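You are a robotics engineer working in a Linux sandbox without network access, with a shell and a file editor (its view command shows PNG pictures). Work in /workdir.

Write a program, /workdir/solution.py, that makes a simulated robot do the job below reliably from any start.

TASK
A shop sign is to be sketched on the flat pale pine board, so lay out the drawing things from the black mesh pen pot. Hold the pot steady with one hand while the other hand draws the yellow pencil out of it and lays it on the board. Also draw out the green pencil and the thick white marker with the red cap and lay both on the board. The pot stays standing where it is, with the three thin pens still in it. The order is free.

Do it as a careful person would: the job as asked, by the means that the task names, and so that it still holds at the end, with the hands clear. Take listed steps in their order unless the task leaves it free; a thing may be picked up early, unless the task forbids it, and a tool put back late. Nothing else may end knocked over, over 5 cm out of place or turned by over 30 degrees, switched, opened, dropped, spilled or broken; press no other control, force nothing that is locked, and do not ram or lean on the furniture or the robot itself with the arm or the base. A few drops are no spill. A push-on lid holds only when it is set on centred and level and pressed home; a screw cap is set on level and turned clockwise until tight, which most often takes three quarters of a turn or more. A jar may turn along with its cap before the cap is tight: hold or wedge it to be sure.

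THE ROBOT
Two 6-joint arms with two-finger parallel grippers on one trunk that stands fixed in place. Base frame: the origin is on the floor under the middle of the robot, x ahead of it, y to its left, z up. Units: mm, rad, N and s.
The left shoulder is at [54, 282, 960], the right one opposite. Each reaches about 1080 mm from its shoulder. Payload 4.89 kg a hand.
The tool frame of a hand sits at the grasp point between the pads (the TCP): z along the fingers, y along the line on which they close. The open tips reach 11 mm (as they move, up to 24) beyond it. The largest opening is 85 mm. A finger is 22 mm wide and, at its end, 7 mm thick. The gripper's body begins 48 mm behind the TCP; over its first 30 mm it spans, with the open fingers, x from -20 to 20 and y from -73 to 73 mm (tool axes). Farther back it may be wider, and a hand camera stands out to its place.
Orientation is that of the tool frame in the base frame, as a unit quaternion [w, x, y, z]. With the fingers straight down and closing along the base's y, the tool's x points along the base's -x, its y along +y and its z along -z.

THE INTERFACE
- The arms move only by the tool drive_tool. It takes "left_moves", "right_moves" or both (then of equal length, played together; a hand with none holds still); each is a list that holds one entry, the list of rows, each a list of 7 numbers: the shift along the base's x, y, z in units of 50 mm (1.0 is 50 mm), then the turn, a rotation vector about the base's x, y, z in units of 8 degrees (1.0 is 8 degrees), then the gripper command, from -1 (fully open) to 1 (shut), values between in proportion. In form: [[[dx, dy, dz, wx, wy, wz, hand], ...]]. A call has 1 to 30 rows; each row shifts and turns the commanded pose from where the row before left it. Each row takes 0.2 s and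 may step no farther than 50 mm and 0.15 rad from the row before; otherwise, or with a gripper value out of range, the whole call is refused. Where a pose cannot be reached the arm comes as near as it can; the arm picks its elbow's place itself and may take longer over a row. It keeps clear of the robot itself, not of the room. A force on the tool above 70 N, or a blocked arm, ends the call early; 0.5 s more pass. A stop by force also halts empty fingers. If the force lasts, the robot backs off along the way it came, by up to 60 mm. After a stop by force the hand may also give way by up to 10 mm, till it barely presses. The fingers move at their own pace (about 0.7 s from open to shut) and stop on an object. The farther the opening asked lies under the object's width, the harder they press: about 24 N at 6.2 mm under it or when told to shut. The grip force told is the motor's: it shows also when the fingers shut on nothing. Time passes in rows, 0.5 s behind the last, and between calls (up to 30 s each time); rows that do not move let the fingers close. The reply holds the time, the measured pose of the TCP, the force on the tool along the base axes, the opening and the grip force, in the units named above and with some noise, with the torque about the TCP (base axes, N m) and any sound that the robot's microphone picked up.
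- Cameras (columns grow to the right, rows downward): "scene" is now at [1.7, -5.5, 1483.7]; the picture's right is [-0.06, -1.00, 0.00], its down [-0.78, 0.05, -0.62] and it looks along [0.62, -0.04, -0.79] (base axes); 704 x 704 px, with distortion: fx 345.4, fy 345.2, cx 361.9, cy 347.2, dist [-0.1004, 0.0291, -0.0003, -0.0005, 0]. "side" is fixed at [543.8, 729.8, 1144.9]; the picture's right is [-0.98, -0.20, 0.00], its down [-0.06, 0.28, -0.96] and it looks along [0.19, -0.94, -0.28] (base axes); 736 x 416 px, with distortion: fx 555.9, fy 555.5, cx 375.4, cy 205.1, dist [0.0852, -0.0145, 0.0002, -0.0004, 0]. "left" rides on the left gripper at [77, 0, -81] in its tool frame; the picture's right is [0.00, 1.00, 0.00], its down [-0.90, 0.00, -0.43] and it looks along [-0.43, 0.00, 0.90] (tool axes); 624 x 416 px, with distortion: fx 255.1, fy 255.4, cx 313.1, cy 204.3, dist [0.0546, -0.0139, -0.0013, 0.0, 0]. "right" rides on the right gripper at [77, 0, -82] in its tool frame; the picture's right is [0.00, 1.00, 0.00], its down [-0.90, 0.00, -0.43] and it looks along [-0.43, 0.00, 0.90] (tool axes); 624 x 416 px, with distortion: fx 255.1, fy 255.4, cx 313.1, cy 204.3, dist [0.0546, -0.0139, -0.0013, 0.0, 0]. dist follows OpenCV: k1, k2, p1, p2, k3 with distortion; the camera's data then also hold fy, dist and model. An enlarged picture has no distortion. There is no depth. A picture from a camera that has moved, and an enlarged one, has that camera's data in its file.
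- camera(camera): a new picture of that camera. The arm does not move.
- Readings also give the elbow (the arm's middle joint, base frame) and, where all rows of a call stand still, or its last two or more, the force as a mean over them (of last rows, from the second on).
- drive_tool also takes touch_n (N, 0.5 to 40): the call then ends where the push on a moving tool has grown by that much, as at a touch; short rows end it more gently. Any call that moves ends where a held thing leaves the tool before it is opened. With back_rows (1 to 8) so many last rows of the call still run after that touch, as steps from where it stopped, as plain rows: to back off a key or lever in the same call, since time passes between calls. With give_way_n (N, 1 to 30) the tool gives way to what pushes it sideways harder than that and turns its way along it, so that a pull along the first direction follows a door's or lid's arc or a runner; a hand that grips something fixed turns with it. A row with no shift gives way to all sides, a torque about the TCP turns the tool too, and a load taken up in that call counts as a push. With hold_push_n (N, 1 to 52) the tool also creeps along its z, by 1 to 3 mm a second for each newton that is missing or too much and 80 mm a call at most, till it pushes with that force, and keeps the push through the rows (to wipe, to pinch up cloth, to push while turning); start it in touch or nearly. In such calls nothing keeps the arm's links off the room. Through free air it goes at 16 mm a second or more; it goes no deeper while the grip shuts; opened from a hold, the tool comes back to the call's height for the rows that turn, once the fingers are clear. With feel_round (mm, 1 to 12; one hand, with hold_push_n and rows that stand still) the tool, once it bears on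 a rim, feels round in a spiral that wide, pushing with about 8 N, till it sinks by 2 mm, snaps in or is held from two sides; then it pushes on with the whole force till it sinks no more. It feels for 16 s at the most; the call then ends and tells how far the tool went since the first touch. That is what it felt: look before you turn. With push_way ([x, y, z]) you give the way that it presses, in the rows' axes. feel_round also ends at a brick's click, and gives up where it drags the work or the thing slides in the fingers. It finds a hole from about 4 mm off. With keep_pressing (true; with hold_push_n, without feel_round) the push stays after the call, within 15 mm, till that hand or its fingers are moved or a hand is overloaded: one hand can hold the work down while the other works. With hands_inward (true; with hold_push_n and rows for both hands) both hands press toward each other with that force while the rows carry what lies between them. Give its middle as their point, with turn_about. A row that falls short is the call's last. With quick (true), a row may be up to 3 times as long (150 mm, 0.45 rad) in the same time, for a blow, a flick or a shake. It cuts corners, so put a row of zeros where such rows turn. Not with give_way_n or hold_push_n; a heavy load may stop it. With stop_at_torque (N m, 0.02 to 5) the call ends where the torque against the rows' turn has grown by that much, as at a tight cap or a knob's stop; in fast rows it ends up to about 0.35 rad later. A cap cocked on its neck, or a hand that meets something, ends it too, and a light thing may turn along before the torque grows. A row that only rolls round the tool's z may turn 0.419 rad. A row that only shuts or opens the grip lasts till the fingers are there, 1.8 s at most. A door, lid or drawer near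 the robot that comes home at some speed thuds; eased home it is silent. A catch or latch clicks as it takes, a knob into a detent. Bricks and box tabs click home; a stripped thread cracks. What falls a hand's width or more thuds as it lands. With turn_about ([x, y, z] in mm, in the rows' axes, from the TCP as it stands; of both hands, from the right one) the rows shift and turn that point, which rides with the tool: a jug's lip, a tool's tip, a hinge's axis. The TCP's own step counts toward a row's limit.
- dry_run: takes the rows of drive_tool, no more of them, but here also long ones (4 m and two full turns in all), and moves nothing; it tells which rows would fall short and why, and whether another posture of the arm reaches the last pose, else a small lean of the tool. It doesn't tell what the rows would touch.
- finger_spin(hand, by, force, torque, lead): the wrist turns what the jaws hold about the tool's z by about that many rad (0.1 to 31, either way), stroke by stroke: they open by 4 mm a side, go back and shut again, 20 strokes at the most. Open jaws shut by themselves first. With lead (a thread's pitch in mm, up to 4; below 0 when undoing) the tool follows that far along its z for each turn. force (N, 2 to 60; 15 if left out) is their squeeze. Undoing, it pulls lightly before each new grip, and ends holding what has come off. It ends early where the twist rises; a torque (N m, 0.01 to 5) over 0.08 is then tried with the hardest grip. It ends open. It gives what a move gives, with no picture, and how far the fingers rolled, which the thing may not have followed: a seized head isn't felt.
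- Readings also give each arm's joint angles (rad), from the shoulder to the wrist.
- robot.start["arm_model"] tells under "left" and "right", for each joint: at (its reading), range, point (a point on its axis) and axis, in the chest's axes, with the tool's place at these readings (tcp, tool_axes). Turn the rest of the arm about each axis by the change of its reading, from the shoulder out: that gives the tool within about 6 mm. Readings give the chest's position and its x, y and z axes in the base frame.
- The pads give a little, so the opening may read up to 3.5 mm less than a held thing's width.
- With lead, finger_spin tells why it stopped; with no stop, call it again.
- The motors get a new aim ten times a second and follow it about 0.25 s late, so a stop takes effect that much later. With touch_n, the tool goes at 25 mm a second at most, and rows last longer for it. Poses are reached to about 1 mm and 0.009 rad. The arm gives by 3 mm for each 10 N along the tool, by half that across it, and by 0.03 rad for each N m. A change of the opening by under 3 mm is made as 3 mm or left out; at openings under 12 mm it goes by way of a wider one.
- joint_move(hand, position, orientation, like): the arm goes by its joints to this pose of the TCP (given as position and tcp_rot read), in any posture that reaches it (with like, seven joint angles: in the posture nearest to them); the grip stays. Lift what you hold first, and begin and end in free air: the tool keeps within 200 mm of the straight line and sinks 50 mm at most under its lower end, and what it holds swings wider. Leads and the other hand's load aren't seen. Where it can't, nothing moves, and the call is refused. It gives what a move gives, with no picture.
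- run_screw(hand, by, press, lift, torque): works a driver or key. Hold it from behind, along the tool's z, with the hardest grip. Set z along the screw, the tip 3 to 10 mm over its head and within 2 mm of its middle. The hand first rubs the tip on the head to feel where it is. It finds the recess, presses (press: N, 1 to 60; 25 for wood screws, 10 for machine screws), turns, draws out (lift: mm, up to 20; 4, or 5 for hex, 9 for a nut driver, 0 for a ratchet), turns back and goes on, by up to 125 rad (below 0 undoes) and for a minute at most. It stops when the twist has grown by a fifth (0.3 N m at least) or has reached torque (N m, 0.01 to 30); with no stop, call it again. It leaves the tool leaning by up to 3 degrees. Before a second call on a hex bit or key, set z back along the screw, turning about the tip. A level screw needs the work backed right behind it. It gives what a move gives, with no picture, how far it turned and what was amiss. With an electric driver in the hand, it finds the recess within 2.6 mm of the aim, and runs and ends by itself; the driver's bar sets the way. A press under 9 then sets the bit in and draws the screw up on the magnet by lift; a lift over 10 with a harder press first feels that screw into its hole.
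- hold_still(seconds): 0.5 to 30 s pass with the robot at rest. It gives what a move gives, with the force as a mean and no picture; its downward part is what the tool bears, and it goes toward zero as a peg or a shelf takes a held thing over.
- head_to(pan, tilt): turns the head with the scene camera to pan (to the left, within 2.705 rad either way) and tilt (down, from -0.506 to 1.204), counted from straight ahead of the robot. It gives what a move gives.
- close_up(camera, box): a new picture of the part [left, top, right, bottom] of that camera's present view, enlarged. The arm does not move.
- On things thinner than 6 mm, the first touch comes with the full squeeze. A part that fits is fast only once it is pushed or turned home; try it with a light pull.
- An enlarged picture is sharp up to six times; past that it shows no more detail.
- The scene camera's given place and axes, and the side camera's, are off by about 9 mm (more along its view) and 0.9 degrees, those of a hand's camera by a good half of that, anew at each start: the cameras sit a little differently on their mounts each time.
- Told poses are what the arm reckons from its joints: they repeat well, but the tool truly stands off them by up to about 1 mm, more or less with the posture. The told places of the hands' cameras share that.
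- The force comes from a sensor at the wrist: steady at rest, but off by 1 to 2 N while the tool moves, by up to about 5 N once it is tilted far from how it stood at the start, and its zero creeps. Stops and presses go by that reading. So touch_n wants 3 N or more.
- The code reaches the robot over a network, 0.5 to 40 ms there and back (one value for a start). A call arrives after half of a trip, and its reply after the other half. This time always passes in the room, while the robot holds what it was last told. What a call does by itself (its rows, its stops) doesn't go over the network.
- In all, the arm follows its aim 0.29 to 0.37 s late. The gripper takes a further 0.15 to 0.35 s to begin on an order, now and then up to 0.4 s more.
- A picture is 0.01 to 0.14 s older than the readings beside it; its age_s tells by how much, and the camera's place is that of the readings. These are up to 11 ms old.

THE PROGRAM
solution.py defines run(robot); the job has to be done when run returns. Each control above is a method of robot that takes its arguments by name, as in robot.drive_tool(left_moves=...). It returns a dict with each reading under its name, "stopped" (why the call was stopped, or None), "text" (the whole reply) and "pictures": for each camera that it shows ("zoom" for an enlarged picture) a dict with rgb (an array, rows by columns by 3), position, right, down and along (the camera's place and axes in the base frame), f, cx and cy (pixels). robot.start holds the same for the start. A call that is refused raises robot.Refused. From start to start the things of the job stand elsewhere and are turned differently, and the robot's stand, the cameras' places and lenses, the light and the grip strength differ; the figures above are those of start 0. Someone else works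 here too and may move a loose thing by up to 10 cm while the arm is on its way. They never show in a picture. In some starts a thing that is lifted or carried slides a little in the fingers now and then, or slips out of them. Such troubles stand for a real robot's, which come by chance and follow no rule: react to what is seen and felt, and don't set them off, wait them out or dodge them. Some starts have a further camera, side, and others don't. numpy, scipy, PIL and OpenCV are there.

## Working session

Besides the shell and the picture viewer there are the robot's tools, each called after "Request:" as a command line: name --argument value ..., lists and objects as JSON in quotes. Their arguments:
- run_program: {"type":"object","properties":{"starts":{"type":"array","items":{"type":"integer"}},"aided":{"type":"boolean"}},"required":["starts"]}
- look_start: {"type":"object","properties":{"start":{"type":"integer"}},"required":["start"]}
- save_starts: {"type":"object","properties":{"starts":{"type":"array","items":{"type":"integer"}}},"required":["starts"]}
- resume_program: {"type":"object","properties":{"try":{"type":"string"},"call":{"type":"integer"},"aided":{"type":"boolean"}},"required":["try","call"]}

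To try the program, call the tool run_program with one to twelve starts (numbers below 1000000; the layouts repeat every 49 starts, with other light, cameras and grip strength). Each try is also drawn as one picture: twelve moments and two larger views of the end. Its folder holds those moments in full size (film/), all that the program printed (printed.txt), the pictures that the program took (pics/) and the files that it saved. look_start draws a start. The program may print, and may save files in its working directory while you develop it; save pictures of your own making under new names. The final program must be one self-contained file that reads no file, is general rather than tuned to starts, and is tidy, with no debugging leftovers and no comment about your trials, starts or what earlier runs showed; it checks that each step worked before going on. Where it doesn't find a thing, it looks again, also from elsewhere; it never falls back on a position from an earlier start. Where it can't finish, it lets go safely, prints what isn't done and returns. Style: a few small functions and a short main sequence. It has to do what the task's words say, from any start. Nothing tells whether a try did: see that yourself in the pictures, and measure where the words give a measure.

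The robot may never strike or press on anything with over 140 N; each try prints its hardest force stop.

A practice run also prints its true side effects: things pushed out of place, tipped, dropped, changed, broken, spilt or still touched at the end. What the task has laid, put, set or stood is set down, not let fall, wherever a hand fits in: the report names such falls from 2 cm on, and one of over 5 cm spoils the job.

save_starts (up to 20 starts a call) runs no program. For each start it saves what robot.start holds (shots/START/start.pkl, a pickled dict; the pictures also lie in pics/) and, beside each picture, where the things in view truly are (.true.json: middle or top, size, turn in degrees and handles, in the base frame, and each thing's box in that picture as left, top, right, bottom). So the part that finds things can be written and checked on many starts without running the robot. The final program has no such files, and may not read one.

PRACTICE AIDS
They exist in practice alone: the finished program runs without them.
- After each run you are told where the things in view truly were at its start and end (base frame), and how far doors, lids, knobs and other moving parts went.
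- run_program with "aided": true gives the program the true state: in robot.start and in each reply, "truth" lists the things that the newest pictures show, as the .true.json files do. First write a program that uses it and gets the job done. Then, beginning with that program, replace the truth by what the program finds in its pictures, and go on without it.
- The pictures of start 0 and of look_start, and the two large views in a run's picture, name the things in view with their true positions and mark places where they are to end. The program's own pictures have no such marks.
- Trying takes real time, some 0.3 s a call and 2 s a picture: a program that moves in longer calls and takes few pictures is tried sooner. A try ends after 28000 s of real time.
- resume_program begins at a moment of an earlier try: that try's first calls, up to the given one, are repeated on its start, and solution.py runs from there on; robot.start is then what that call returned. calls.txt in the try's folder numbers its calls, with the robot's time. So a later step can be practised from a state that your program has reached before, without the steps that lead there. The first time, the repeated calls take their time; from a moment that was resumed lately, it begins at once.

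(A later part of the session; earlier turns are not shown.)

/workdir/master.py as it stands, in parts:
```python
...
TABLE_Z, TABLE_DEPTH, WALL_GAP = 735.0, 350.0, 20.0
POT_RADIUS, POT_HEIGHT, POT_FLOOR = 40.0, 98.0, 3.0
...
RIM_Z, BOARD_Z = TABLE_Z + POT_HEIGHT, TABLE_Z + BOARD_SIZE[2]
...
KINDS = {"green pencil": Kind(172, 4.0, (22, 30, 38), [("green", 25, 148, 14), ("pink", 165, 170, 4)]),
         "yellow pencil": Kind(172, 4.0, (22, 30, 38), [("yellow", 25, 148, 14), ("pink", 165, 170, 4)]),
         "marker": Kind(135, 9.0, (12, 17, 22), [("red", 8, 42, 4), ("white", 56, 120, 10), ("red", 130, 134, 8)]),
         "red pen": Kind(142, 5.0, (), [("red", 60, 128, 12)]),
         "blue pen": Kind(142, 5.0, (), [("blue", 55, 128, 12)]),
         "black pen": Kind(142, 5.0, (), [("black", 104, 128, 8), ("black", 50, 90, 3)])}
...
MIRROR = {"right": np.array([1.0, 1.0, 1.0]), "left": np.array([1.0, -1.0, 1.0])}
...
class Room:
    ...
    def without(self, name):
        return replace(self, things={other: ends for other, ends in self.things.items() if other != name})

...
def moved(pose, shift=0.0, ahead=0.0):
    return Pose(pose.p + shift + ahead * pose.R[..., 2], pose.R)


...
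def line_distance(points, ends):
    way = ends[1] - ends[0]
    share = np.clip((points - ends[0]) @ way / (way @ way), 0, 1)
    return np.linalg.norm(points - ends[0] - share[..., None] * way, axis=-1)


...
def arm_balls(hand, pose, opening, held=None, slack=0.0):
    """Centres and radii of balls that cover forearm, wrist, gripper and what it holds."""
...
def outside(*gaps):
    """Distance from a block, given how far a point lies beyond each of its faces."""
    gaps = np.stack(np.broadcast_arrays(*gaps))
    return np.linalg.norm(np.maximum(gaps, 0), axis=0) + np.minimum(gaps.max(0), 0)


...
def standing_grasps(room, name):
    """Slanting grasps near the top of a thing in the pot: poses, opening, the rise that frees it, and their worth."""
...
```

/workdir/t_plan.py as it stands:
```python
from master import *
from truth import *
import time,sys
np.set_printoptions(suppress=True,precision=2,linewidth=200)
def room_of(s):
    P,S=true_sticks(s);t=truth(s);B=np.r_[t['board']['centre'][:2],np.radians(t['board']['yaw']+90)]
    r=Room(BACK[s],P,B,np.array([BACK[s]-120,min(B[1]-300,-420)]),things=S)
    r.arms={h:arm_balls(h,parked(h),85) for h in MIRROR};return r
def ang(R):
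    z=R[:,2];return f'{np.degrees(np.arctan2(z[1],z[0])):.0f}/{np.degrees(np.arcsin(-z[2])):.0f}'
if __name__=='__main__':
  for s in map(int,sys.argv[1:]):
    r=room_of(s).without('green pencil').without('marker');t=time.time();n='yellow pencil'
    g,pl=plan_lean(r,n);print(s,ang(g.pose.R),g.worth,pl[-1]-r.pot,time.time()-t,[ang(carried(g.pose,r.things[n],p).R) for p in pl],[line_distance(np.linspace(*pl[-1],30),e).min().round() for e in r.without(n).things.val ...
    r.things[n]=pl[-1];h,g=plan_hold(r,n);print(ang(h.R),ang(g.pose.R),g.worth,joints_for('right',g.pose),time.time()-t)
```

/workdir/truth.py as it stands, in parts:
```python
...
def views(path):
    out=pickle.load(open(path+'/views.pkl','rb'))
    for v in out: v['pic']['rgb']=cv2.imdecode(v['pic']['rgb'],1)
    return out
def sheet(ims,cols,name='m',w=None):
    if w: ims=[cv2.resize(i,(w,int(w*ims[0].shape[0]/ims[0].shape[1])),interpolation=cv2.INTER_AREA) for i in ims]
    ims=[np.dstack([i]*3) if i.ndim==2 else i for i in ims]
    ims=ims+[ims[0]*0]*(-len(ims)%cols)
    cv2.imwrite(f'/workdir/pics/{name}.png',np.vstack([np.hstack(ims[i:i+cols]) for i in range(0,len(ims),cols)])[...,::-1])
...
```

View /workdir/pics/m.png

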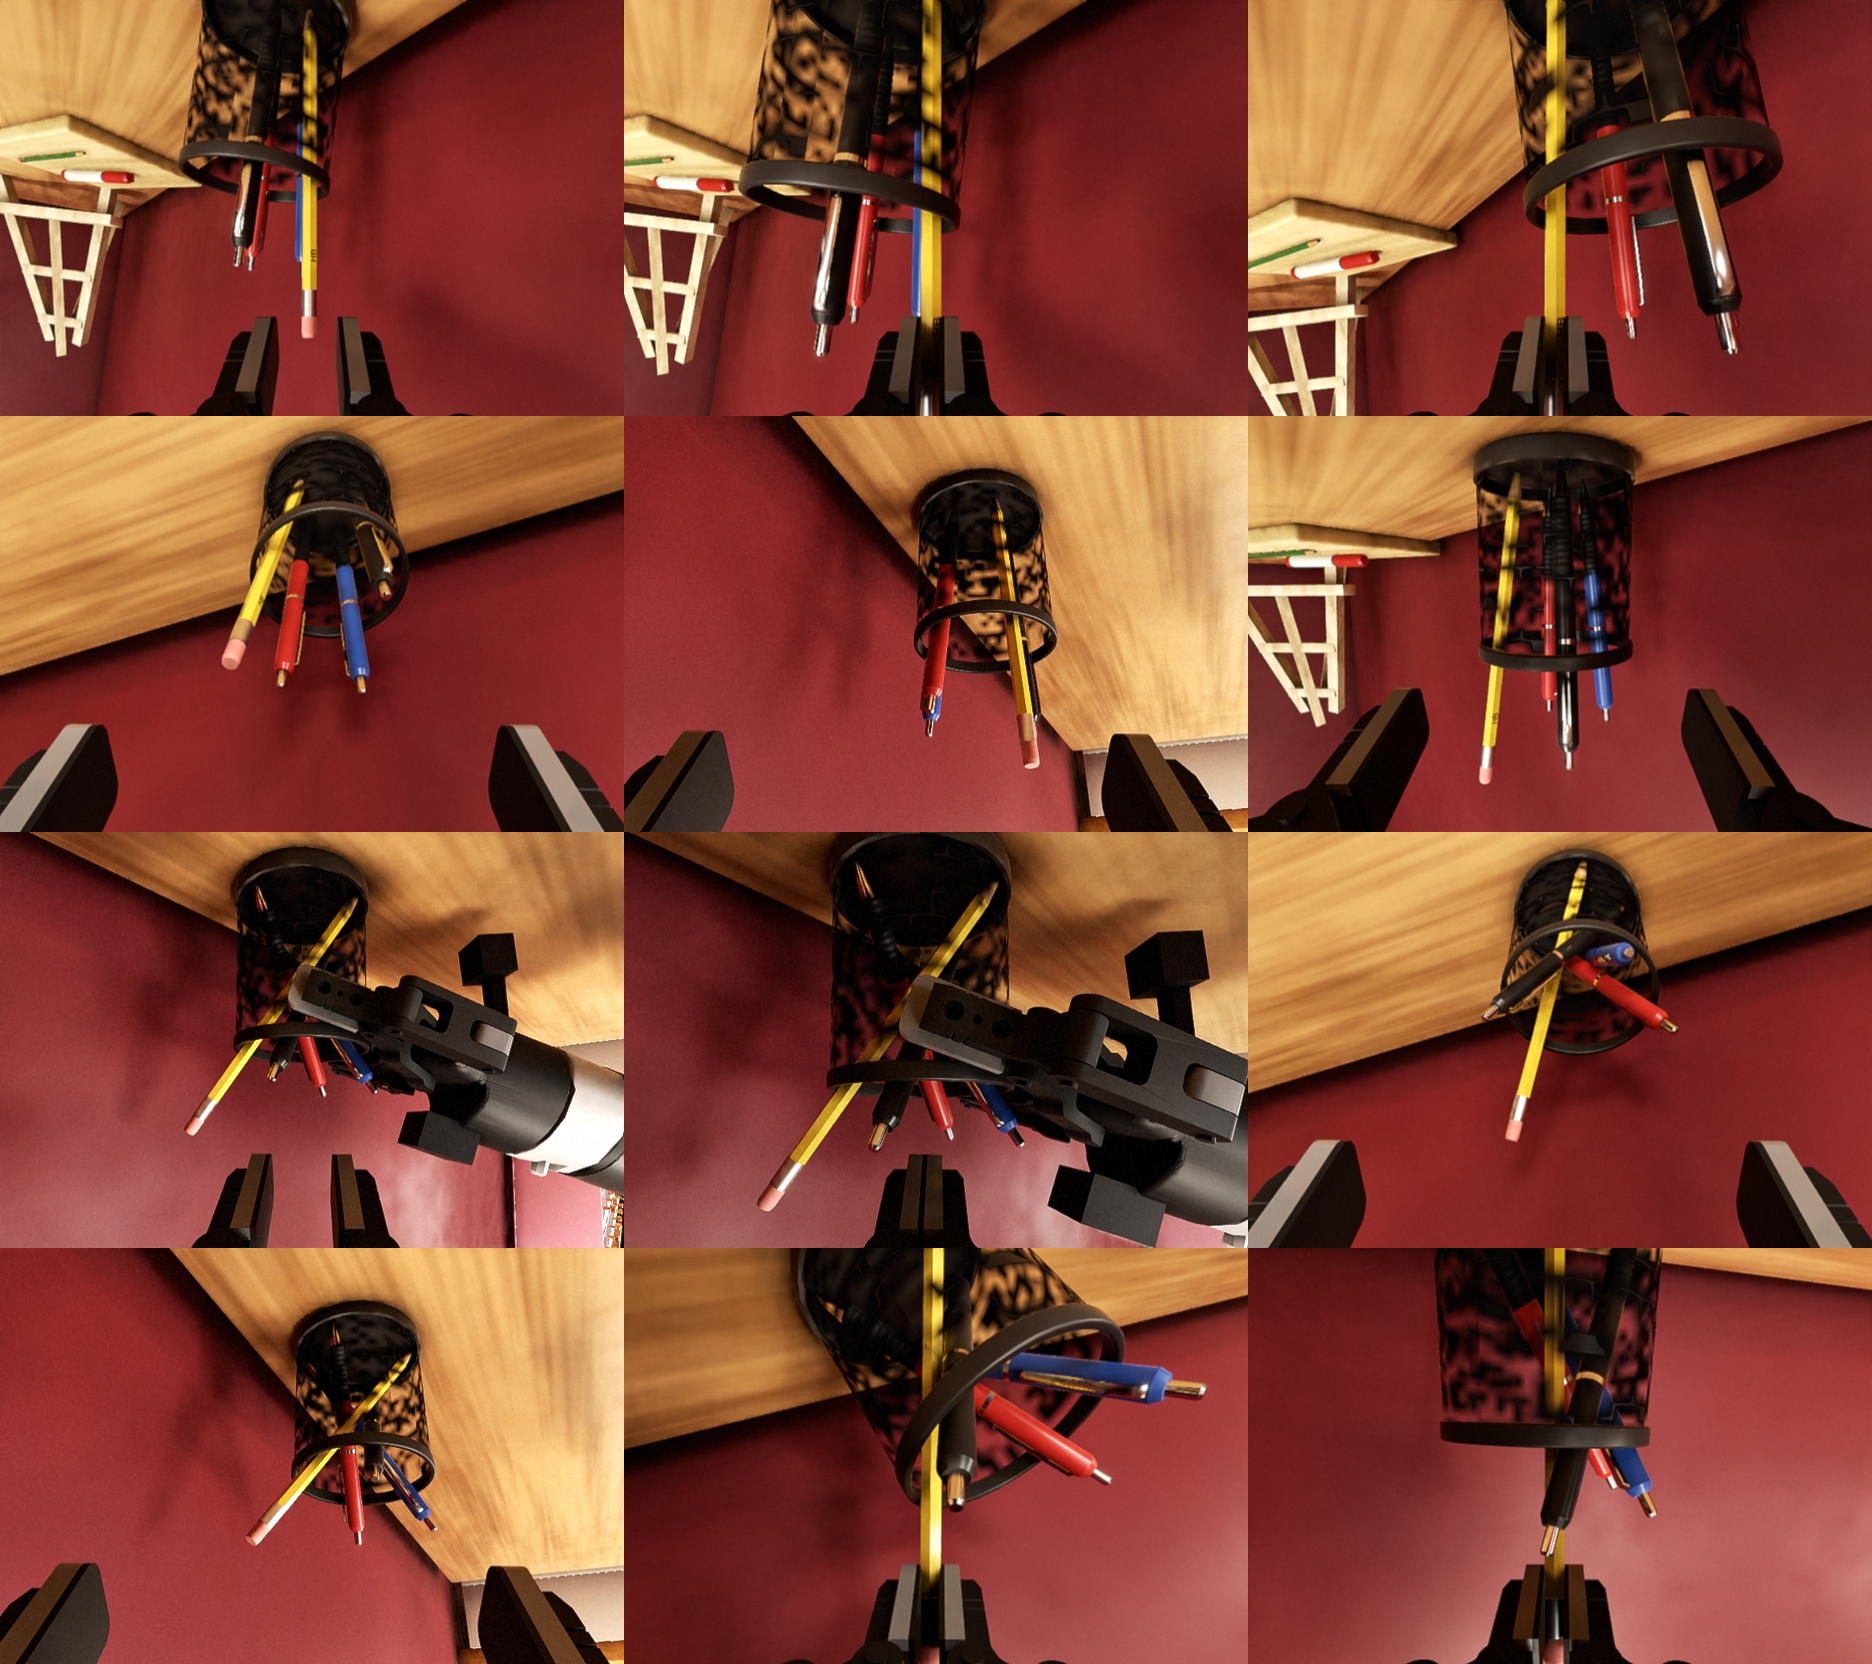

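```bash
cd /workdir && ls runs/012_start42 runs/012_start42/film; grep -n -E "^\s*(1[3-5][0-9])" runs/012_start42/calls.txt | cut -c1-220 | head -40; for s in 43; do echo == $s; sed -n 1,48p runs/012_start$s/log.txt | cut -c1-200; done
```

```text
runs/012_start42:
calls.txt
film
film.png
log.txt
pics
printed.txt
solution.py
views.pkl

runs/012_start42/film:
00_0s.png
01_18s.png
02_58s.png
03_81s.png
04_110s.png
05_143s.png
06_184s.png
07_250s.png
08_324s.png
09_386s.png
10_486s.png
11_592s.png
130:130 303.2 s drive_tool
131:131 323.6 s drive_tool
132:132 323.6 s close_up
133:133 324.9 s drive_tool
134:134 328.1 s drive_tool
135:135 330.2 s drive_tool
136:136 336.6 s drive_tool
137:137 336.6 s close_up
138:138 337.7 s drive_tool
139:139 340.7 s drive_tool
140:140 343.0 s drive_tool
141:141 343.0 s close_up
142:142 345.0 s drive_tool
143:143 347.7 s drive_tool
144:144 353.9 s drive_tool
145:145 356.3 s drive_tool
146:146 358.4 s drive_tool
147:147 361.0 s drive_tool
148:148 364.9 s drive_tool
149:149 365.9 s head_to
150:150 365.9 s camera
151:151 365.9 s close_up
152:152 369.1 s drive_tool
153:153 369.2 s close_up
154:154 371.9 s drive_tool
155:155 371.9 s close_up
156:156 374.5 s drive_tool
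157:157 374.5 s close_up
158:158 377.6 s drive_tool
159:159 384.0 s drive_tool
== 43
[6] head 952.0 [902.0, 164.0, 735.0] 0.57 [779.74, -94.97, 1.48] 0.81
[36] survey [-2.45, -3.88, -2.88, 0.01] [1.23, -2.28, -6.0, -0.01] [928.67, 171.82, 735.0] 0.47 [796.74, -93.38, 1.46] 0.93 5
[36]    green pencil 0.29 [[943.0, 187.0, 738.0], [951.0, 208.0, 908.0]]
[36]    yellow pencil 0.38 [[917.0, 156.0, 738.0], [904.0, 137.0, 908.0]]
[36]    marker 0.46 [[943.0, 166.0, 738.0], [946.0, 169.0, 873.0]]
[36]    red pen 0.32 [[923.0, 191.0, 738.0], [912.0, 206.0, 879.0]]
[36]    blue pen 0.49 [[908.0, 175.0, 738.0], [892.0, 174.0, 879.0]]
[36]    black pen 0.71 [[938.0, 149.0, 738.0], [943.0, 141.0, 880.0]]
[36] plan green pencil left [938.78, 205.03, 896.25] [0.77, 0.03, -0.64] 12.24 None
[43] aim green pencil left 0.36 0.65 0.38 False
[48] gap 7.6 24.8 [-1.2, -1.9, 1.8]
[60] board 0.71 7.6
[64] down 0.54 [0.2, -0.9, -0.5] 7.6
[76] head 952.0 [902.0, 164.0, 735.0] 0.59 [779.74, -95.14, 1.48] 0.8
[106] survey [-2.74, -4.08, -3.08, 0.01] [1.17, -2.28, -6.01, -0.01] [929.48, 171.7, 735.0] 0.47 [795.98, -92.93, 1.47] 0.92 5
[106]    green pencil 0.0 [[921.0, 153.0, 738.0], [904.0, 137.0, 908.0]]
[106]    yellow pencil 0.38 [[917.0, 156.0, 738.0], [904.0, 137.0, 908.0]]
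[106]    marker 0.45 [[942.0, 169.0, 738.0], [945.0, 169.0, 873.0]]
[106]    red pen 0.31 [[923.0, 191.0, 738.0], [913.0, 205.0, 879.0]]
[106]    blue pen 0.49 [[909.0, 175.0, 738.0], [893.0, 174.0, 879.0]]
[106]    black pen 0.69 [[937.0, 149.0, 738.0], [942.0, 141.0, 880.0]]
[106]    lying green pencil 0.56 [[731.0, -170.0, 759.0], [750.0, 1.0, 759.0]]
[106] plan yellow pencil right [897.78, 131.19, 877.76] [0.6, 0.65, -0.47] 13.8 [0.61, -0.72, -0.33]
[124] holdpot 0.76 0.0
[131] hold gap 77.0 19.8 [-1.8, -3.6, 2.6]
[137] aim yellow pencil right 0.31 0.13 0.5 True
[143] gap 6.8 24.9 [0.9, 0.1, 0.4]
[153] board 0.55 6.8
[158] down 1.25 [0.3, -0.8, 0.3] 6.8
[182] head 952.0 [902.0, 168.0, 735.0] 0.63 [779.76, -95.2, 1.48] 0.8
[211] survey [-2.61, -3.88, -2.95, 0.01] [1.43, -2.24, -6.13, -0.01] [928.5, 171.28, 735.0] 0.52 [796.01, -93.05, 1.46] 0.92 5
[211]    green pencil 0.0 [[956.0, 190.0, 738.0], [874.0, 136.0, 879.0]]
[211]    yellow pencil 0.0 [[956.0, 190.0, 738.0], [874.0, 136.0, 879.0]]
[211]    marker 0.49 [[942.0, 168.0, 738.0], [946.0, 168.0, 873.0]]
[211]    red pen 0.29 [[922.0, 191.0, 738.0], [912.0, 205.0, 879.0]]
[211]    blue pen 0.5 [[909.0, 175.0, 738.0], [891.0, 173.0, 879.0]]
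[211]    black pen 0.69 [[934.0, 149.0, 738.0], [944.0, 141.0, 879.0]]
[211]    lying green pencil 0.56 [[731.0, -170.0, 759.0], [750.0, 1.0, 759.0]]
[211]    lying yellow pencil 0.5 [[854.0, -183.0, 759.0], [849.0, -11.0, 759.0]]
[211] FAILED nothing that is left to do is in reach
[217] head 952.0 [902.0, 168.0, 735.0] 0.63 [779.74, -95.28, 1.48] 0.8
[246] survey [-2.58, -3.87, -3.09, 0.01] [1.59, -2.28, -6.3, -0.01] [928.79, 171.41, 735.0] 0.5 [795.87, -93.14, 1.46] 0.93 5
[246]    green pencil 0.0 [[948.0, 185.0, 738.0], [882.0, 139.0, 890.0]]
[246]    yellow pencil 0.0 [[956.0, 190.0, 738.0], [874.0, 136.0, 879.0]]
[246]    marker 0.49 [[942.0, 168.0, 738.0], [946.0, 168.0, 873.0]]
[246]    red pen 0.29 [[923.0, 191.0, 738.0], [912.0, 205.0, 879.0]]
[246]    blue pen 0.52 [[908.0, 176.0, 738.0], [891.0, 173.0, 879.0]]
[246]    black pen 0.7 [[935.0, 151.0, 738.0], [944.0, 141.0, 879.0]]
```

```bash
cd /workdir && for s in 11 32 45; do echo == $s; grep -v -E "^\[[0-9]+\]    (red|blue|black|green|yellow|marker)|head" runs/012_start$s/log.txt | cut -c1-200; done
```

```text
== 11
[33] survey [-5.01, 3.6, -9.02, -0.0] [4.74, 1.42, -3.61, 0.01] [670.37, 312.34, 735.0] 0.53 [814.91, -161.23, 1.46] 0.96 5
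[33] plan green pencil right [681.69, 338.96, 896.22] [0.35, 0.68, -0.64] 12.65 [0.61, -0.72, -0.33]
[50] holdpot 0.62 0.5
[57] hold gap 79.2 18.5 [-4.1, 0.7, -4.0]
[63] aim green pencil right 0.21 1.69 0.26 True
[69] gap 7.4 31.0 [0.3, 0.8, 0.5]
[79] board 0.74 7.4
[80] STOP right stopped in row 5 (right hand): the held thing left the tool; the commanded pose is now the
[80] FAILED the thing slipped out of the right hand
[132] survey [-5.07, 3.68, -9.0, -0.0] [4.71, 1.44, -3.62, 0.01] [670.25, 312.07, 735.0] 0.52 [816.76, -163.31, 1.46] 0.95 5
[132]    lying green pencil 0.59 [[751.0, -179.0, 759.0], [767.0, -8.0, 759.0]]
[132] plan green pencil right [758.95, -93.24, 779.8] [-0.0, -0.0, -1.0] 9.36 None
[140] aim green pencil right 0.59 0.1 - False
[146] gap 7.4 31.1 [0.1, 0.1, 0.6]
[150] board 0.74 7.4
[154] down 0.21 [0.1, 0.0, 0.0] 7.4
[193] survey [-5.14, 3.65, -8.97, -0.0] [4.77, 1.4, -3.59, 0.01] [670.09, 312.04, 735.0] 0.52 [815.05, -161.07, 1.46] 0.97 5
[193]    lying green pencil 0.66 [[750.0, -242.0, 759.0], [771.0, -71.0, 759.0]]
[193] plan yellow pencil right [650.1, 265.04, 877.77] [0.19, 0.86, -0.47] 13.79 [0.61, -0.72, -0.33]
[210] holdpot 0.62 0.75
[216] hold gap 79.2 18.1 [-5.0, 1.3, -4.0]
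[222] aim yellow pencil right 0.3 2.12 0.54 True
[227] gap 7.4 30.4 [0.8, 2.0, 0.0]
[237] board 0.56 7.4
[242] down -0.57 [0.2, 0.4, 0.7] 7.4
[290] survey [-5.12, 3.66, -9.06, -0.0] [4.7, 1.39, -3.58, 0.01] [670.36, 311.86, 735.0] 0.57 [814.75, -161.44, 1.46] 0.96 5
[290]    lying green pencil 0.68 [[750.0, -242.0, 759.0], [770.0, -71.0, 759.0]]
[290]    lying yellow pencil 0.59 [[872.0, -251.0, 759.0], [869.0, -79.0, 759.0]]
[290] plan marker right [686.17, 298.47, 865.62] [-0.03, 0.77, -0.64] 7.94 [0.61, -0.72, -0.33]
[307] holdpot 0.6 0.75
[313] hold gap 79.2 18.5 [-5.4, 1.2, -4.0]
[319] aim marker right 0.08 -0.0 0.69 True
[325] gap 16.8 30.8 [0.6, 1.3, -0.6]
[334] board 0.64 16.8
[339] down 0.07 [0.4, 0.7, -0.2] 16.8
[388] survey [-5.17, 3.68, -9.02, -0.0] [4.65, 1.39, -3.76, 0.0] [670.84, 311.76, 735.0] 0.6 [815.24, -161.61, 1.46] 0.96 5
[388]    lying green pencil 0.68 [[751.0, -242.0, 759.0], [771.0, -71.0, 759.0]]
[388]    lying yellow pencil 0.58 [[872.0, -251.0, 759.0], [869.0, -80.0, 759.0]]
[388]    lying marker 0.43 [[815.0, -227.0, 764.0], [817.0, -92.0, 764.0]]
== 32
[35] survey [-2.17, -2.51, 0.82, -0.01] [5.75, 8.32, 2.95, 0.01] [837.59, 408.71, 735.0] 0.52 [716.26, -97.15, 1.46] 0.87 5
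[35] plan green pencil left [821.41, 458.05, 877.62] [0.37, -0.8, -0.47] 13.94 None
[43] aim green pencil left 0.57 0.15 0.72 False
[50] gap 7.8 22.0 [-0.7, -1.9, 0.5]
[63] board 0.71 7.8
[67] down -0.18 [0.0, -0.9, 0.4] 7.8
[109] survey [-2.24, -2.51, 0.86, -0.01] [5.73, 8.2, 2.91, 0.01] [837.49, 408.66, 735.0] 0.52 [715.99, -97.03, 1.46] 0.86 5
[109]    lying green pencil 0.53 [[759.0, -187.0, 759.0], [780.0, -16.0, 759.0]]
[109] plan marker left [848.12, 430.57, 859.35] [0.14, -0.82, -0.56] 10.35 None
[117] aim marker left 0.5 -0.2 0.66 False
[123] gap 16.7 22.3 [-0.2, -1.7, 0.1]
[137] board 0.75 16.7
[141] down 0.57 [0.5, -0.7, 2.0] 16.7
[183] survey [-2.33, -2.53, 0.44, -0.0] [5.65, 8.18, 2.92, 0.01] [837.86, 409.01, 735.0] 0.53 [716.41, -97.5, 1.46] 0.86 5
[183]    lying green pencil 0.48 [[759.0, -187.0, 759.0], [781.0, -16.0, 759.0]]
[183]    lying marker 0.35 [[706.0, -161.0, 764.0], [727.0, -28.0, 764.0]]
[183] lean [0.51, -0.47, -0.72] [[840.14, 418.74, 738.0], [824.28, 351.03, 895.31]]
[216] aim yellow pencil left 0.28 0.84 0.44 False
[222] gap 7.8 21.7 [-0.9, -1.6, 1.3]
[272] survey [-2.23, -2.57, 0.68, -0.01] [5.54, 8.13, 2.85, 0.01] [837.5, 408.62, 735.0] 0.52 [716.28, -97.17, 1.46] 0.86 5
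[272]    lying green pencil 0.52 [[759.0, -187.0, 759.0], [781.0, -16.0, 759.0]]
[272]    lying marker 0.34 [[706.0, -161.0, 764.0], [727.0, -28.0, 764.0]]
[272] plan yellow pencil right [816.0, 346.92, 867.17] [0.53, 0.76, -0.37] 8.54 [0.61, -0.72, -0.33]
[294] holdpot 0.76 1.0
[300] hold gap 79.7 21.5 [-1.0, -2.5, 0.7]
[308] aim yellow pencil right 0.13 0.0 0.44 True
[315] gap 7.8 21.7 [-2.0, -2.4, 0.8]
[328] board 0.59 7.8
[333] down -0.3 [-0.7, -0.8, 1.2] 7.8
[383] survey [-2.42, -2.56, 1.08, -0.01] [5.44, 8.08, 2.87, 0.01] [838.57, 408.8, 735.0] 0.51 [716.29, -97.27, 1.46] 0.86 5
[383]    lying green pencil 0.52 [[759.0, -187.0, 759.0], [781.0, -16.0, 759.0]]
[383]    lying yellow pencil 0.26 [[649.0, -178.0, 759.0], [670.0, -7.0, 759.0]]
[383]    lying marker 0.34 [[706.0, -161.0, 764.0], [727.0, -28.0, 764.0]]
== 45
[33] survey [-1.97, 2.9, -0.65, -0.01] [9.38, -0.88, -6.81, -0.01] [870.13, 313.94, 735.0] 0.45 [729.18, -80.7, 2.93] 0.91 5
[33] plan green pencil left [876.24, 351.44, 896.18] [0.76, -0.07, -0.64] 12.66 None
[40] aim green pencil left 0.32 0.51 0.45 False
[46] gap 7.6 41.2 [-0.7, -1.6, 2.1]
[56] STOP left stopped in row 22 (left hand): the held thing left the tool; the commanded pose is now the
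[56] FAILED the thing slipped out of the left hand
[93] survey [-1.68, 3.0, -0.54, -0.02] [9.46, -0.87, -6.86, -0.01] [870.44, 314.25, 735.0] 0.46 [729.13, -80.55, 2.94] 0.9 5
[93]    lying green pencil 0.12 [[878.0, 109.0, 739.0], [853.0, -61.0, 759.0]]
[96]    wide green pencil 0.17 [[855.0, -30.0, 759.0], [874.0, 141.0, 739.0]]
[105]    near green pencil 0.54 [[855.0, -31.0, 759.0], [874.0, 140.0, 739.0]]
[105] plan green pencil left [864.13, 54.45, 763.3] [-0.0, -0.0, -1.0] 10.41 None
[112] aim green pencil left 0.63 -1.05 - False
[119] gap 7.2 40.5 [0.3, 0.4, 0.5]
[127] board 0.82 6.5
[131] down 0.31 [0.0, 0.4, -0.1] 6.5
[171] survey [-1.73, 3.04, -0.64, -0.01] [9.35, -0.92, -6.91, -0.01] [870.51, 314.55, 735.0] 0.42 [728.94, -80.55, 2.93] 0.91 5
[171]    lying green pencil 0.54 [[827.0, -41.0, 759.0], [658.0, -7.0, 759.0]]
[171] plan yellow pencil right [843.81, 270.4, 877.69] [0.51, 0.72, -0.47] 13.74 [0.61, -0.72, -0.33]
[193] holdpot 0.61 -1.5
[200] hold gap 78.8 32.2 [0.9, -3.5, 1.4]
[207] aim yellow pencil right 0.31 3.61 0.5 True
[213] gap 6.8 40.2 [-0.3, 1.6, 0.1]
[225] board 0.73 6.5
[229] down -0.19 [1.2, 0.1, 0.2] 6.5
[279] survey [-1.81, 3.07, -0.53, -0.01] [9.27, -0.99, -6.94, -0.01] [870.32, 314.24, 735.0] 0.52 [729.19, -80.88, 2.93] 0.91 5
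[279]    lying green pencil 0.54 [[827.0, -41.0, 759.0], [658.0, -8.0, 759.0]]
[279]    lying yellow pencil 0.59 [[802.0, -156.0, 759.0], [634.0, -117.0, 759.0]]
[279] plan marker left [879.22, 317.83, 872.77] [0.45, -0.42, -0.79] 1.1 None
[286] aim marker left 0.3 -0.08 0.64 False
[292] gap 16.8 40.3 [1.2, -1.9, 0.6]
[303] board 0.61 16.8
[308] down 0.73 [0.8, -1.8, 2.3] 16.8
[350] survey [-1.65, 3.14, -0.7, -0.01] [9.12, -1.0, -6.91, -0.01] [870.78, 313.05, 735.0] 0.52 [730.53, -79.72, 2.94] 0.91 5
[350]    lying green pencil 0.54 [[828.0, -41.0, 759.0], [659.0, -8.0, 759.0]]
[350]    lying yellow pencil 0.6 [[802.0, -156.0, 759.0], [635.0, -117.0, 759.0]]
[350]    lying marker 0.58 [[796.0, -95.0, 764.0], [665.0, -65.0, 764.0]]
```

```bash
cd /workdir && cat > solution.py <<'E'
import numpy as np
def show(robot,tag,st):
    r=robot.camera(camera="left")
    print(tag,round(st["clock"],1),st["left_finger_gap"],st["left_grip_force"],st["left_contact_force"],st.get("left_torque"),[(t['centre'],t['tilt']) for t in r["truth"] if t['name'] in('pen','pen pot')])
def fingers(robot,o,n=5):
    return robot.drive_tool(left_moves=[[[0,0,0,0,0,0,1-2*o/85]]*n])
def run(robot):
    show(robot,"start",robot.start)
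    for k in range(4):
        show(robot,"shut",fingers(robot,72))
        show(robot,"open",fingers(robot,85))
E
```

```text
(no output)
```

Request:
resume_program --try "012_start42" --call 134 --aided true

```text
start 42: the program ran to its end; ended at 345 s after 17 calls; force stops 0; side effects: none; picture: runs/013_start42/film.png
truly, at the start (base frame, mm): pen pot middle [864.0, 360.0, 784.0], turned 1.0 degrees; pencil middle [880.0, 388.0, 824.0], turned -118.0 degrees; pine board middle [798.0, -91.0, 745.0], turned -26.0 degrees; pencil middle [849.0, 332.0, 824.0], turned 63.0 degrees; marker pen middle [848.0, 362.0, 806.0], turned 107.0 degrees; pen middle [851.0, 384.0, 810.0], turned -63.0 degrees; pen middle [880.0, 336.0, 810.0], turned 121.0 degrees; pen middle [892.0, 359.0, 810.0], turned -177.0 degrees; earring card middle [906.0, 470.0, 1306.0], turned -90.0 degrees; earring card middle [906.0, 590.0, 1306.0], turned -90.0 degrees
truly, at the end (base frame, mm): pen pot middle [865.0, 360.0, 784.0], turned 1.0 degrees; pencil middle [869.0, 342.0, 810.0], turned 136.0 degrees; pine board middle [798.0, -91.0, 745.0], turned -26.0 degrees; pencil middle [747.0, -71.0, 759.0], turned 63.0 degrees; marker pen middle [807.0, -101.0, 764.0], turned 54.0 degrees; pen middle [867.0, 372.0, 799.0], turned -34.0 degrees; pen middle [857.0, 357.0, 798.0], turned 73.0 degrees; pen middle [875.0, 363.0, 798.0], turned -100.0 degrees; table easel middle [808.0, -470.0, 938.0], turned -138.0 degrees; dust cloth middle [418.0, -759.0, 756.0], its own corners [[579.0, -820.0, 736.0], [400.0, -809.0, 736.0], [250.0, -709.0, 736.0], [471.0, -701.0, 738.0]], 20% lying open
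start 328.1 85.1 0.0 [0.5, -1.0, 1.9] [0.23, 0.16, 0.12] [([864.0, 360.0, 784.0], 0), ([851.0, 384.0, 810.0], 91), ([893.0, 360.0, 810.0], 97), ([880.0, 336.0, 809.0], 83)]
shut 330.2 78.8 19.8 [0.0, -0.6, 1.7] [0.19, 0.18, 0.09] [([865.0, 360.0, 784.0], 0), ([851.0, 385.0, 810.0], 91), ([893.0, 361.0, 810.0], 97), ([889.0, 347.0, 808.0], 87)]
open 332.2 85.1 0.1 [0.3, -0.6, 1.7] [0.18, 0.15, 0.09] [([865.0, 360.0, 784.0], 0), ([866.0, 372.0, 799.0], 57), ([857.0, 357.0, 798.0], 73), ([875.0, 363.0, 798.0], 121)]
shut 334.3 78.8 19.6 [0.8, -0.3, 1.8] [0.19, 0.16, 0.07] [([865.0, 360.0, 784.0], 0), ([866.0, 372.0, 799.0], 57), ([857.0, 357.0, 798.0], 73), ([875.0, 363.0, 798.0], 121)]
open 336.4 85.1 0.0 [0.5, -0.7, 2.0] [0.21, 0.17, 0.08] [([865.0, 360.0, 784.0], 0), ([866.0, 372.0, 799.0], 57), ([857.0, 357.0, 798.0], 73), ([875.0, 363.0, 798.0], 121)]
shut 338.6 78.8 19.6 [0.0, -0.5, 1.8] [0.2, 0.17, 0.09] [([865.0, 360.0, 784.0], 0), ([867.0, 372.0, 799.0], 57), ([857.0, 357.0, 798.0], 73), ([875.0, 363.0, 798.0], 121)]
open 340.7 85.1 0.0 [0.5, -0.5, 2.0] [0.21, 0.18, 0.07] [([865.0, 360.0, 784.0], 0), ([867.0, 372.0, 799.0], 57), ([857.0, 357.0, 798.0], 73), ([875.0, 363.0, 798.0], 121)]
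shut 342.9 78.8 19.2 [0.2, -0.9, 1.7] [0.19, 0.18, 0.09] [([865.0, 360.0, 784.0], 0), ([867.0, 372.0, 799.0], 57), ([857.0, 357.0, 798.0], 73), ([875.0, 363.0, 798.0], 121)]
open 344.8 85.1 0.0 [0.5, -0.4, 1.9] [0.2, 0.16, 0.07] [([865.0, 360.0, 784.0], 0), ([867.0, 372.0, 799.0], 57), ([857.0, 357.0, 798.0], 73), ([875.0, 363.0, 798.0], 121)]
```

```bash
cd /workdir && cat > solution.py <<'E'
import numpy as np
def show(robot,tag,st):
    r=robot.camera(camera="left")
    print(tag,round(st["clock"],1),st["left_finger_gap"],st["left_grip_force"],st["left_contact_force"],[(t['centre'],t['yaw'],t['tilt']) for t in r["truth"] if t['name'] in('pen','pen pot')])
def fingers(robot,o,n=5):
    return robot.drive_tool(left_moves=[[[0,0,0,0,0,0,1-2*o/85]]*n])
def run(robot):
    show(robot,"start",robot.start)
    for k in range(3):
        for o in (81.5,78.4,75.3,85): show(robot,o,fingers(robot,o))
E
```

```text
(no output)
```

Request:
resume_program --try "012_start42" --call 134 --aided true

```text
start 42: the program ran to its end; ended at 350 s after 25 calls; force stops 0; side effects: none; picture: runs/014_start42/film.png
truly, at the start (base frame, mm): pen pot middle [864.0, 360.0, 784.0], turned 1.0 degrees; pencil middle [880.0, 388.0, 824.0], turned -118.0 degrees; pine board middle [798.0, -91.0, 745.0], turned -26.0 degrees; pencil middle [849.0, 332.0, 824.0], turned 63.0 degrees; marker pen middle [848.0, 362.0, 806.0], turned 107.0 degrees; pen middle [851.0, 384.0, 810.0], turned -63.0 degrees; pen middle [880.0, 336.0, 810.0], turned 121.0 degrees; pen middle [892.0, 359.0, 810.0], turned -177.0 degrees; earring card middle [906.0, 470.0, 1306.0], turned -90.0 degrees; earring card middle [906.0, 590.0, 1306.0], turned -90.0 degrees
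truly, at the end (base frame, mm): pen pot middle [865.0, 360.0, 784.0], turned 1.0 degrees; pencil middle [869.0, 341.0, 811.0], turned 137.0 degrees; pine board middle [798.0, -91.0, 745.0], turned -26.0 degrees; pencil middle [747.0, -71.0, 759.0], turned 63.0 degrees; marker pen middle [807.0, -101.0, 764.0], turned 54.0 degrees; pen middle [861.0, 371.0, 800.0], turned -22.0 degrees; pen middle [859.0, 357.0, 798.0], turned 77.0 degrees; pen middle [874.0, 366.0, 798.0], turned -84.0 degrees; table easel middle [808.0, -470.0, 938.0], turned -138.0 degrees; dust cloth middle [418.0, -759.0, 756.0], its own corners [[579.0, -820.0, 736.0], [400.0, -809.0, 736.0], [250.0, -709.0, 736.0], [471.0, -701.0, 738.0]], 20% lying open
start 328.1 85.1 0.0 [0.5, -1.0, 1.9] [([864.0, 360.0, 784.0], 0.0, 0), ([851.0, 384.0, 810.0], -64.0, 91), ([893.0, 360.0, 810.0], -168.0, 97), ([880.0, 336.0, 809.0], 122.0, 83)]
81.5 329.8 82.5 0.1 [0.7, -1.1, 1.9] [([864.0, 360.0, 784.0], 0.0, 0), ([851.0, 384.0, 810.0], -64.0, 91), ([893.0, 360.0, 810.0], -168.0, 97), ([880.0, 336.0, 809.0], 122.0, 83)]
78.4 331.4 78.8 1.7 [0.7, -1.5, 2.3] [([865.0, 360.0, 784.0], 1.0, 0), ([851.0, 385.0, 810.0], -64.0, 91), ([893.0, 360.0, 810.0], -169.0, 97), ([880.0, 336.0, 809.0], 120.0, 83)]
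75.3 333.3 78.8 18.1 [1.0, -1.2, 2.1] [([865.0, 360.0, 784.0], 1.0, 0), ([851.0, 385.0, 810.0], -64.0, 91), ([893.0, 360.0, 810.0], -169.0, 97), ([880.0, 336.0, 809.0], 120.0, 83)]
85 335.4 85.1 0.1 [0.8, -1.2, 2.2] [([865.0, 360.0, 784.0], 1.0, 0), ([851.0, 384.0, 810.0], -64.0, 91), ([893.0, 360.0, 810.0], -169.0, 97), ([880.0, 336.0, 809.0], 120.0, 83)]
81.5 337.0 82.5 0.2 [0.6, -0.8, 2.0] [([865.0, 360.0, 784.0], 1.0, 0), ([851.0, 384.0, 810.0], -64.0, 91), ([893.0, 360.0, 810.0], -169.0, 97), ([880.0, 336.0, 809.0], 120.0, 83)]
78.4 338.7 78.8 1.3 [0.7, -1.2, 2.3] [([865.0, 360.0, 784.0], 1.0, 0), ([851.0, 385.0, 810.0], -64.0, 91), ([893.0, 360.0, 810.0], -169.0, 97), ([880.0, 336.0, 809.0], 121.0, 83)]
75.3 340.7 78.8 18.0 [1.0, -0.9, 1.8] [([865.0, 360.0, 784.0], 1.0, 0), ([851.0, 384.0, 810.0], -64.0, 91), ([893.0, 360.0, 810.0], -169.0, 97), ([880.0, 336.0, 809.0], 121.0, 83)]
85 342.8 85.1 0.0 [0.5, -1.1, 2.2] [([865.0, 360.0, 784.0], 1.0, 0), ([851.0, 384.0, 810.0], -64.0, 91), ([893.0, 360.0, 810.0], -169.0, 97), ([880.0, 336.0, 809.0], 121.0, 83)]
81.5 344.5 82.5 0.0 [0.9, -1.3, 2.0] [([865.0, 360.0, 784.0], 1.0, 0), ([851.0, 384.0, 810.0], -64.0, 91), ([893.0, 360.0, 810.0], -169.0, 97), ([880.0, 336.0, 809.0], 121.0, 83)]
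78.4 346.1 78.8 1.1 [0.6, -1.4, 2.4] [([865.0, 360.0, 784.0], 1.0, 0), ([851.0, 384.0, 810.0], -64.0, 91), ([893.0, 360.0, 810.0], -168.0, 97), ([882.0, 338.0, 809.0], 139.0, 83)]
75.3 348.0 78.8 18.0 [0.4, -0.8, 2.3] [([865.0, 360.0, 784.0], 1.0, 0), ([861.0, 371.0, 800.0], -22.0, 59), ([859.0, 357.0, 798.0], 77.0, 71), ([874.0, 366.0, 798.0], -84.0, 120)]
85 350.0 85.1 0.0 [0.6, -1.0, 2.2] [([865.0, 360.0, 784.0], 1.0, 0), ([861.0, 371.0, 800.0], -22.0, 59), ([859.0, 357.0, 798.0], 77.0, 71), ([874.0, 366.0, 798.0], -84.0, 120)]
```

```bash
cd /workdir && cat > t_why.py <<'E'
from t_plan import *
import master
def parts(room,hand,pose,opening):
    c,r=arm_balls(hand,pose,opening);x,y,z=np.moveaxis(c,-1,0)
    g={'table':outside(room.back-TABLE_DEPTH-x,z-TABLE_Z),'wall':room.back+WALL_GAP-x-np.clip(z-1080,0,70),'pot':outside(np.hypot(x-room.pot[0],y-room.pot[1])-POT_RADIUS,z-RIM_Z)}
    for n,e in room.things.items(): g[n]=line_distance(c,e)-KINDS[n].radius
    return {k:np.nan_to_num((v-r).min(-1),nan=-1000) for k,v in g.items()}
for s in map(int,sys.argv[1:]):
  r=room_of(s).without('green pencil').without('yellow pencil');n='marker'
  for hand in MIRROR:
    pose,op,rise,w=standing_grasps(r,n)
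    P=[parts(r.without(n),hand,moved(pose,ahead=-b),o) for b,o in [(0,op),(10,op),(20,op),(32,op),(45,op),(60,op),(0,18)]]
    P={k:np.min([p[k] for p in P],0) for k in P[0]}
    gap=np.min(list(P.values()),0)
    for i in np.argsort(-gap)[:6]: print(s,hand,ang(pose.R[i]),pose.p[i],{k:round(v[i],1) for k,v in P.items()})
E
python3 t_why.py 43 45; python3 - <<'E'
from truth import *
import os
os.chdir('/workdir')
V=views('runs/012_start43')
print([ (i,v['tag']) for i,v in enumerate(V)][:32])
sheet([cv2.resize(V[i]['pic']['rgb'],(624,416)) for i in (24,25,26,27,28,29)],3)
E
```

```text
43 right 63/40 [941.02 158.28 865.64] {'table': np.float64(108.1), 'wall': np.float64(20.6), 'pot': np.float64(10.1), 'red pen': np.float64(16.9), 'blue pen': np.float64(2.6), 'black pen': np.float64(-4.8)}
43 right 10/34 [934.08 166.31 869.39] {'table': np.float64(101.3), 'wall': np.float64(36.7), 'pot': np.float64(15.1), 'red pen': np.float64(-3.8), 'blue pen': np.float64(-5.0), 'black pen': np.float64(-4.6)}
43 right 63/40 [941.02 158.28 860.64] {'table': np.float64(103.1), 'wall': np.float64(20.6), 'pot': np.float64(5.1), 'red pen': np.float64(16.3), 'blue pen': np.float64(1.1), 'black pen': np.float64(-5.0)}
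43 right 10/40 [935.01 166.48 870.64] {'table': np.float64(113.1), 'wall': np.float64(36.4), 'pot': np.float64(15.1), 'red pen': np.float64(-5.3), 'blue pen': np.float64(-1.8), 'black pen': np.float64(-4.7)}
43 right 63/40 [941.02 158.28 870.64] {'table': np.float64(113.1), 'wall': np.float64(20.6), 'pot': np.float64(15.1), 'red pen': np.float64(17.5), 'blue pen': np.float64(5.3), 'black pen': np.float64(-5.3)}
43 right 55/40 [939.73 159.06 870.64] {'table': np.float64(113.1), 'wall': np.float64(26.3), 'pot': np.float64(15.1), 'red pen': np.float64(15.7), 'blue pen': np.float64(0.4), 'black pen': np.float64(-5.4)}
43 left -50/58 [941.21 174.56 873.72] {'table': np.float64(113.7), 'wall': np.float64(23.3), 'pot': np.float64(15.7), 'red pen': np.float64(13.7), 'blue pen': np.float64(3.6), 'black pen': np.float64(2.2)}
43 left -50/58 [941.21 174.56 868.72] {'table': np.float64(108.7), 'wall': np.float64(23.3), 'pot': np.float64(10.7), 'red pen': np.float64(12.9), 'blue pen': np.float64(1.0), 'black pen': np.float64(1.6)}
43 left -72/52 [943.55 177.28 872.82] {'table': np.float64(113.4), 'wall': np.float64(2.6), 'pot': np.float64(15.4), 'red pen': np.float64(2.0), 'blue pen': np.float64(0.6), 'black pen': np.float64(8.0)}
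43 left -58/58 [942.05 175.17 873.72] {'table': np.float64(113.7), 'wall': np.float64(16.0), 'pot': np.float64(15.7), 'red pen': np.float64(10.4), 'blue pen': np.float64(0.3), 'black pen': np.float64(4.7)}
43 left -42/52 [939.51 174.71 872.82] {'table': np.float64(113.4), 'wall': np.float64(28.7), 'pot': np.float64(15.4), 'red pen': np.float64(9.8), 'blue pen': np.float64(3.2), 'black pen': np.float64(0.2)}
43 left -43/58 [940.46 173.84 873.72] {'table': np.float64(113.7), 'wall': np.float64(28.0), 'pot': np.float64(15.7), 'red pen': np.float64(12.6), 'blue pen': np.float64(6.6), 'black pen': np.float64(0.1)}
45 right -110/16 [891.53 326.75 865.13] {'table': np.float64(-1000.0), 'wall': np.float64(-1000.0), 'pot': np.float64(-1000.0), 'red pen': np.float64(-1000.0), 'blue pen': np.float64(-1000.0), 'black pen': np.float64(-1000.0)}
45 right -110/16 [891.53 326.75 860.13] {'table': np.float64(-1000.0), 'wall': np.float64(-1000.0), 'pot': np.float64(-1000.0), 'red pen': np.float64(-1000.0), 'blue pen': np.float64(-1000.0), 'black pen': np.float64(-1000.0)}
45 right -110/16 [891.53 326.75 855.13] {'table': np.float64(-1000.0), 'wall': np.float64(-1000.0), 'pot': np.float64(-1000.0), 'red pen': np.float64(-1000.0), 'blue pen': np.float64(-1000.0), 'black pen': np.float64(-1000.0)}
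45 right -110/22 [891.36 326.27 866.62] {'table': np.float64(-1000.0), 'wall': np.float64(-1000.0), 'pot': np.float64(-1000.0), 'red pen': np.float64(-1000.0), 'blue pen': np.float64(-1000.0), 'black pen': np.float64(-1000.0)}
45 right -110/22 [891.36 326.27 861.62] {'table': np.float64(-1000.0), 'wall': np.float64(-1000.0), 'pot': np.float64(-1000.0), 'red pen': np.float64(-1000.0), 'blue pen': np.float64(-1000.0), 'black pen': np.float64(-1000.0)}
45 right -110/22 [891.36 326.27 856.62] {'table': np.float64(-1000.0), 'wall': np.float64(-1000.0), 'pot': np.float64(-1000.0), 'red pen': np.float64(-1000.0), 'blue pen': np.float64(-1000.0), 'black pen': np.float64(-1000.0)}
45 left -72/58 [884.21 320.78 873.72] {'table': np.float64(113.7), 'wall': np.float64(7.7), 'pot': np.float64(15.7), 'red pen': np.float64(3.6), 'blue pen': np.float64(4.8), 'black pen': np.float64(9.3)}
45 left -43/58 [880.74 318.57 873.72] {'table': np.float64(113.7), 'wall': np.float64(37.7), 'pot': np.float64(15.7), 'red pen': np.float64(14.5), 'blue pen': np.float64(4.4), 'black pen': np.float64(1.7)}
45 left -72/58 [884.21 320.78 868.72] {'table': np.float64(108.7), 'wall': np.float64(10.0), 'pot': np.float64(10.7), 'red pen': np.float64(1.7), 'blue pen': np.float64(2.3), 'black pen': np.float64(8.7)}
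45 left -43/58 [880.74 318.57 868.72] {'table': np.float64(108.7), 'wall': np.float64(37.7), 'pot': np.float64(10.7), 'red pen': np.float64(13.6), 'blue pen': np.float64(2.0), 'black pen': np.float64(1.1)}
45 left -65/58 [883.24 320.4  873.72] {'table': np.float64(113.7), 'wall': np.float64(17.6), 'pot': np.float64(15.7), 'red pen': np.float64(6.2), 'blue pen': np.float64(1.0), 'black pen': np.float64(7.5)}
45 left -50/58 [881.49 319.29 873.72] {'table': np.float64(113.7), 'wall': np.float64(33.0), 'pot': np.float64(15.7), 'red pen': np.float64(11.0), 'blue pen': np.float64(0.8), 'black pen': np.float64(4.2)}
[(0, 'wide_views'), (1, 'take_views'), (2, 'take_views'), (3, 'take_views'), (4, 'take_views'), (5, 'take_views'), (6, 'take_views'), (7, 'aim green pencil'), (8, 'take green pencil'), (9, 'carry green pencil'), (10, 'lay green pencil'), (11, 'wide_views'), (12, 'take_views'), (13, 'take_views'), (14, 'take_views'), (15, 'take_views'), (16, 'take_views'), (17, 'take_views'), (18, 'hold_pot'), (19, 'aim yellow pencil'), (20, 'take yellow pencil'), (21, 'carry yellow pencil'), (22, 'lay yellow pencil'), (23, 'wide_views'), (24, 'take_views'), (25, 'take_views'), (26, 'take_views'), (27, 'take_views'), (28, 'take_views'), (29, 'take_views'), (30, 'wide_views'), (31, 'take_views')]
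```

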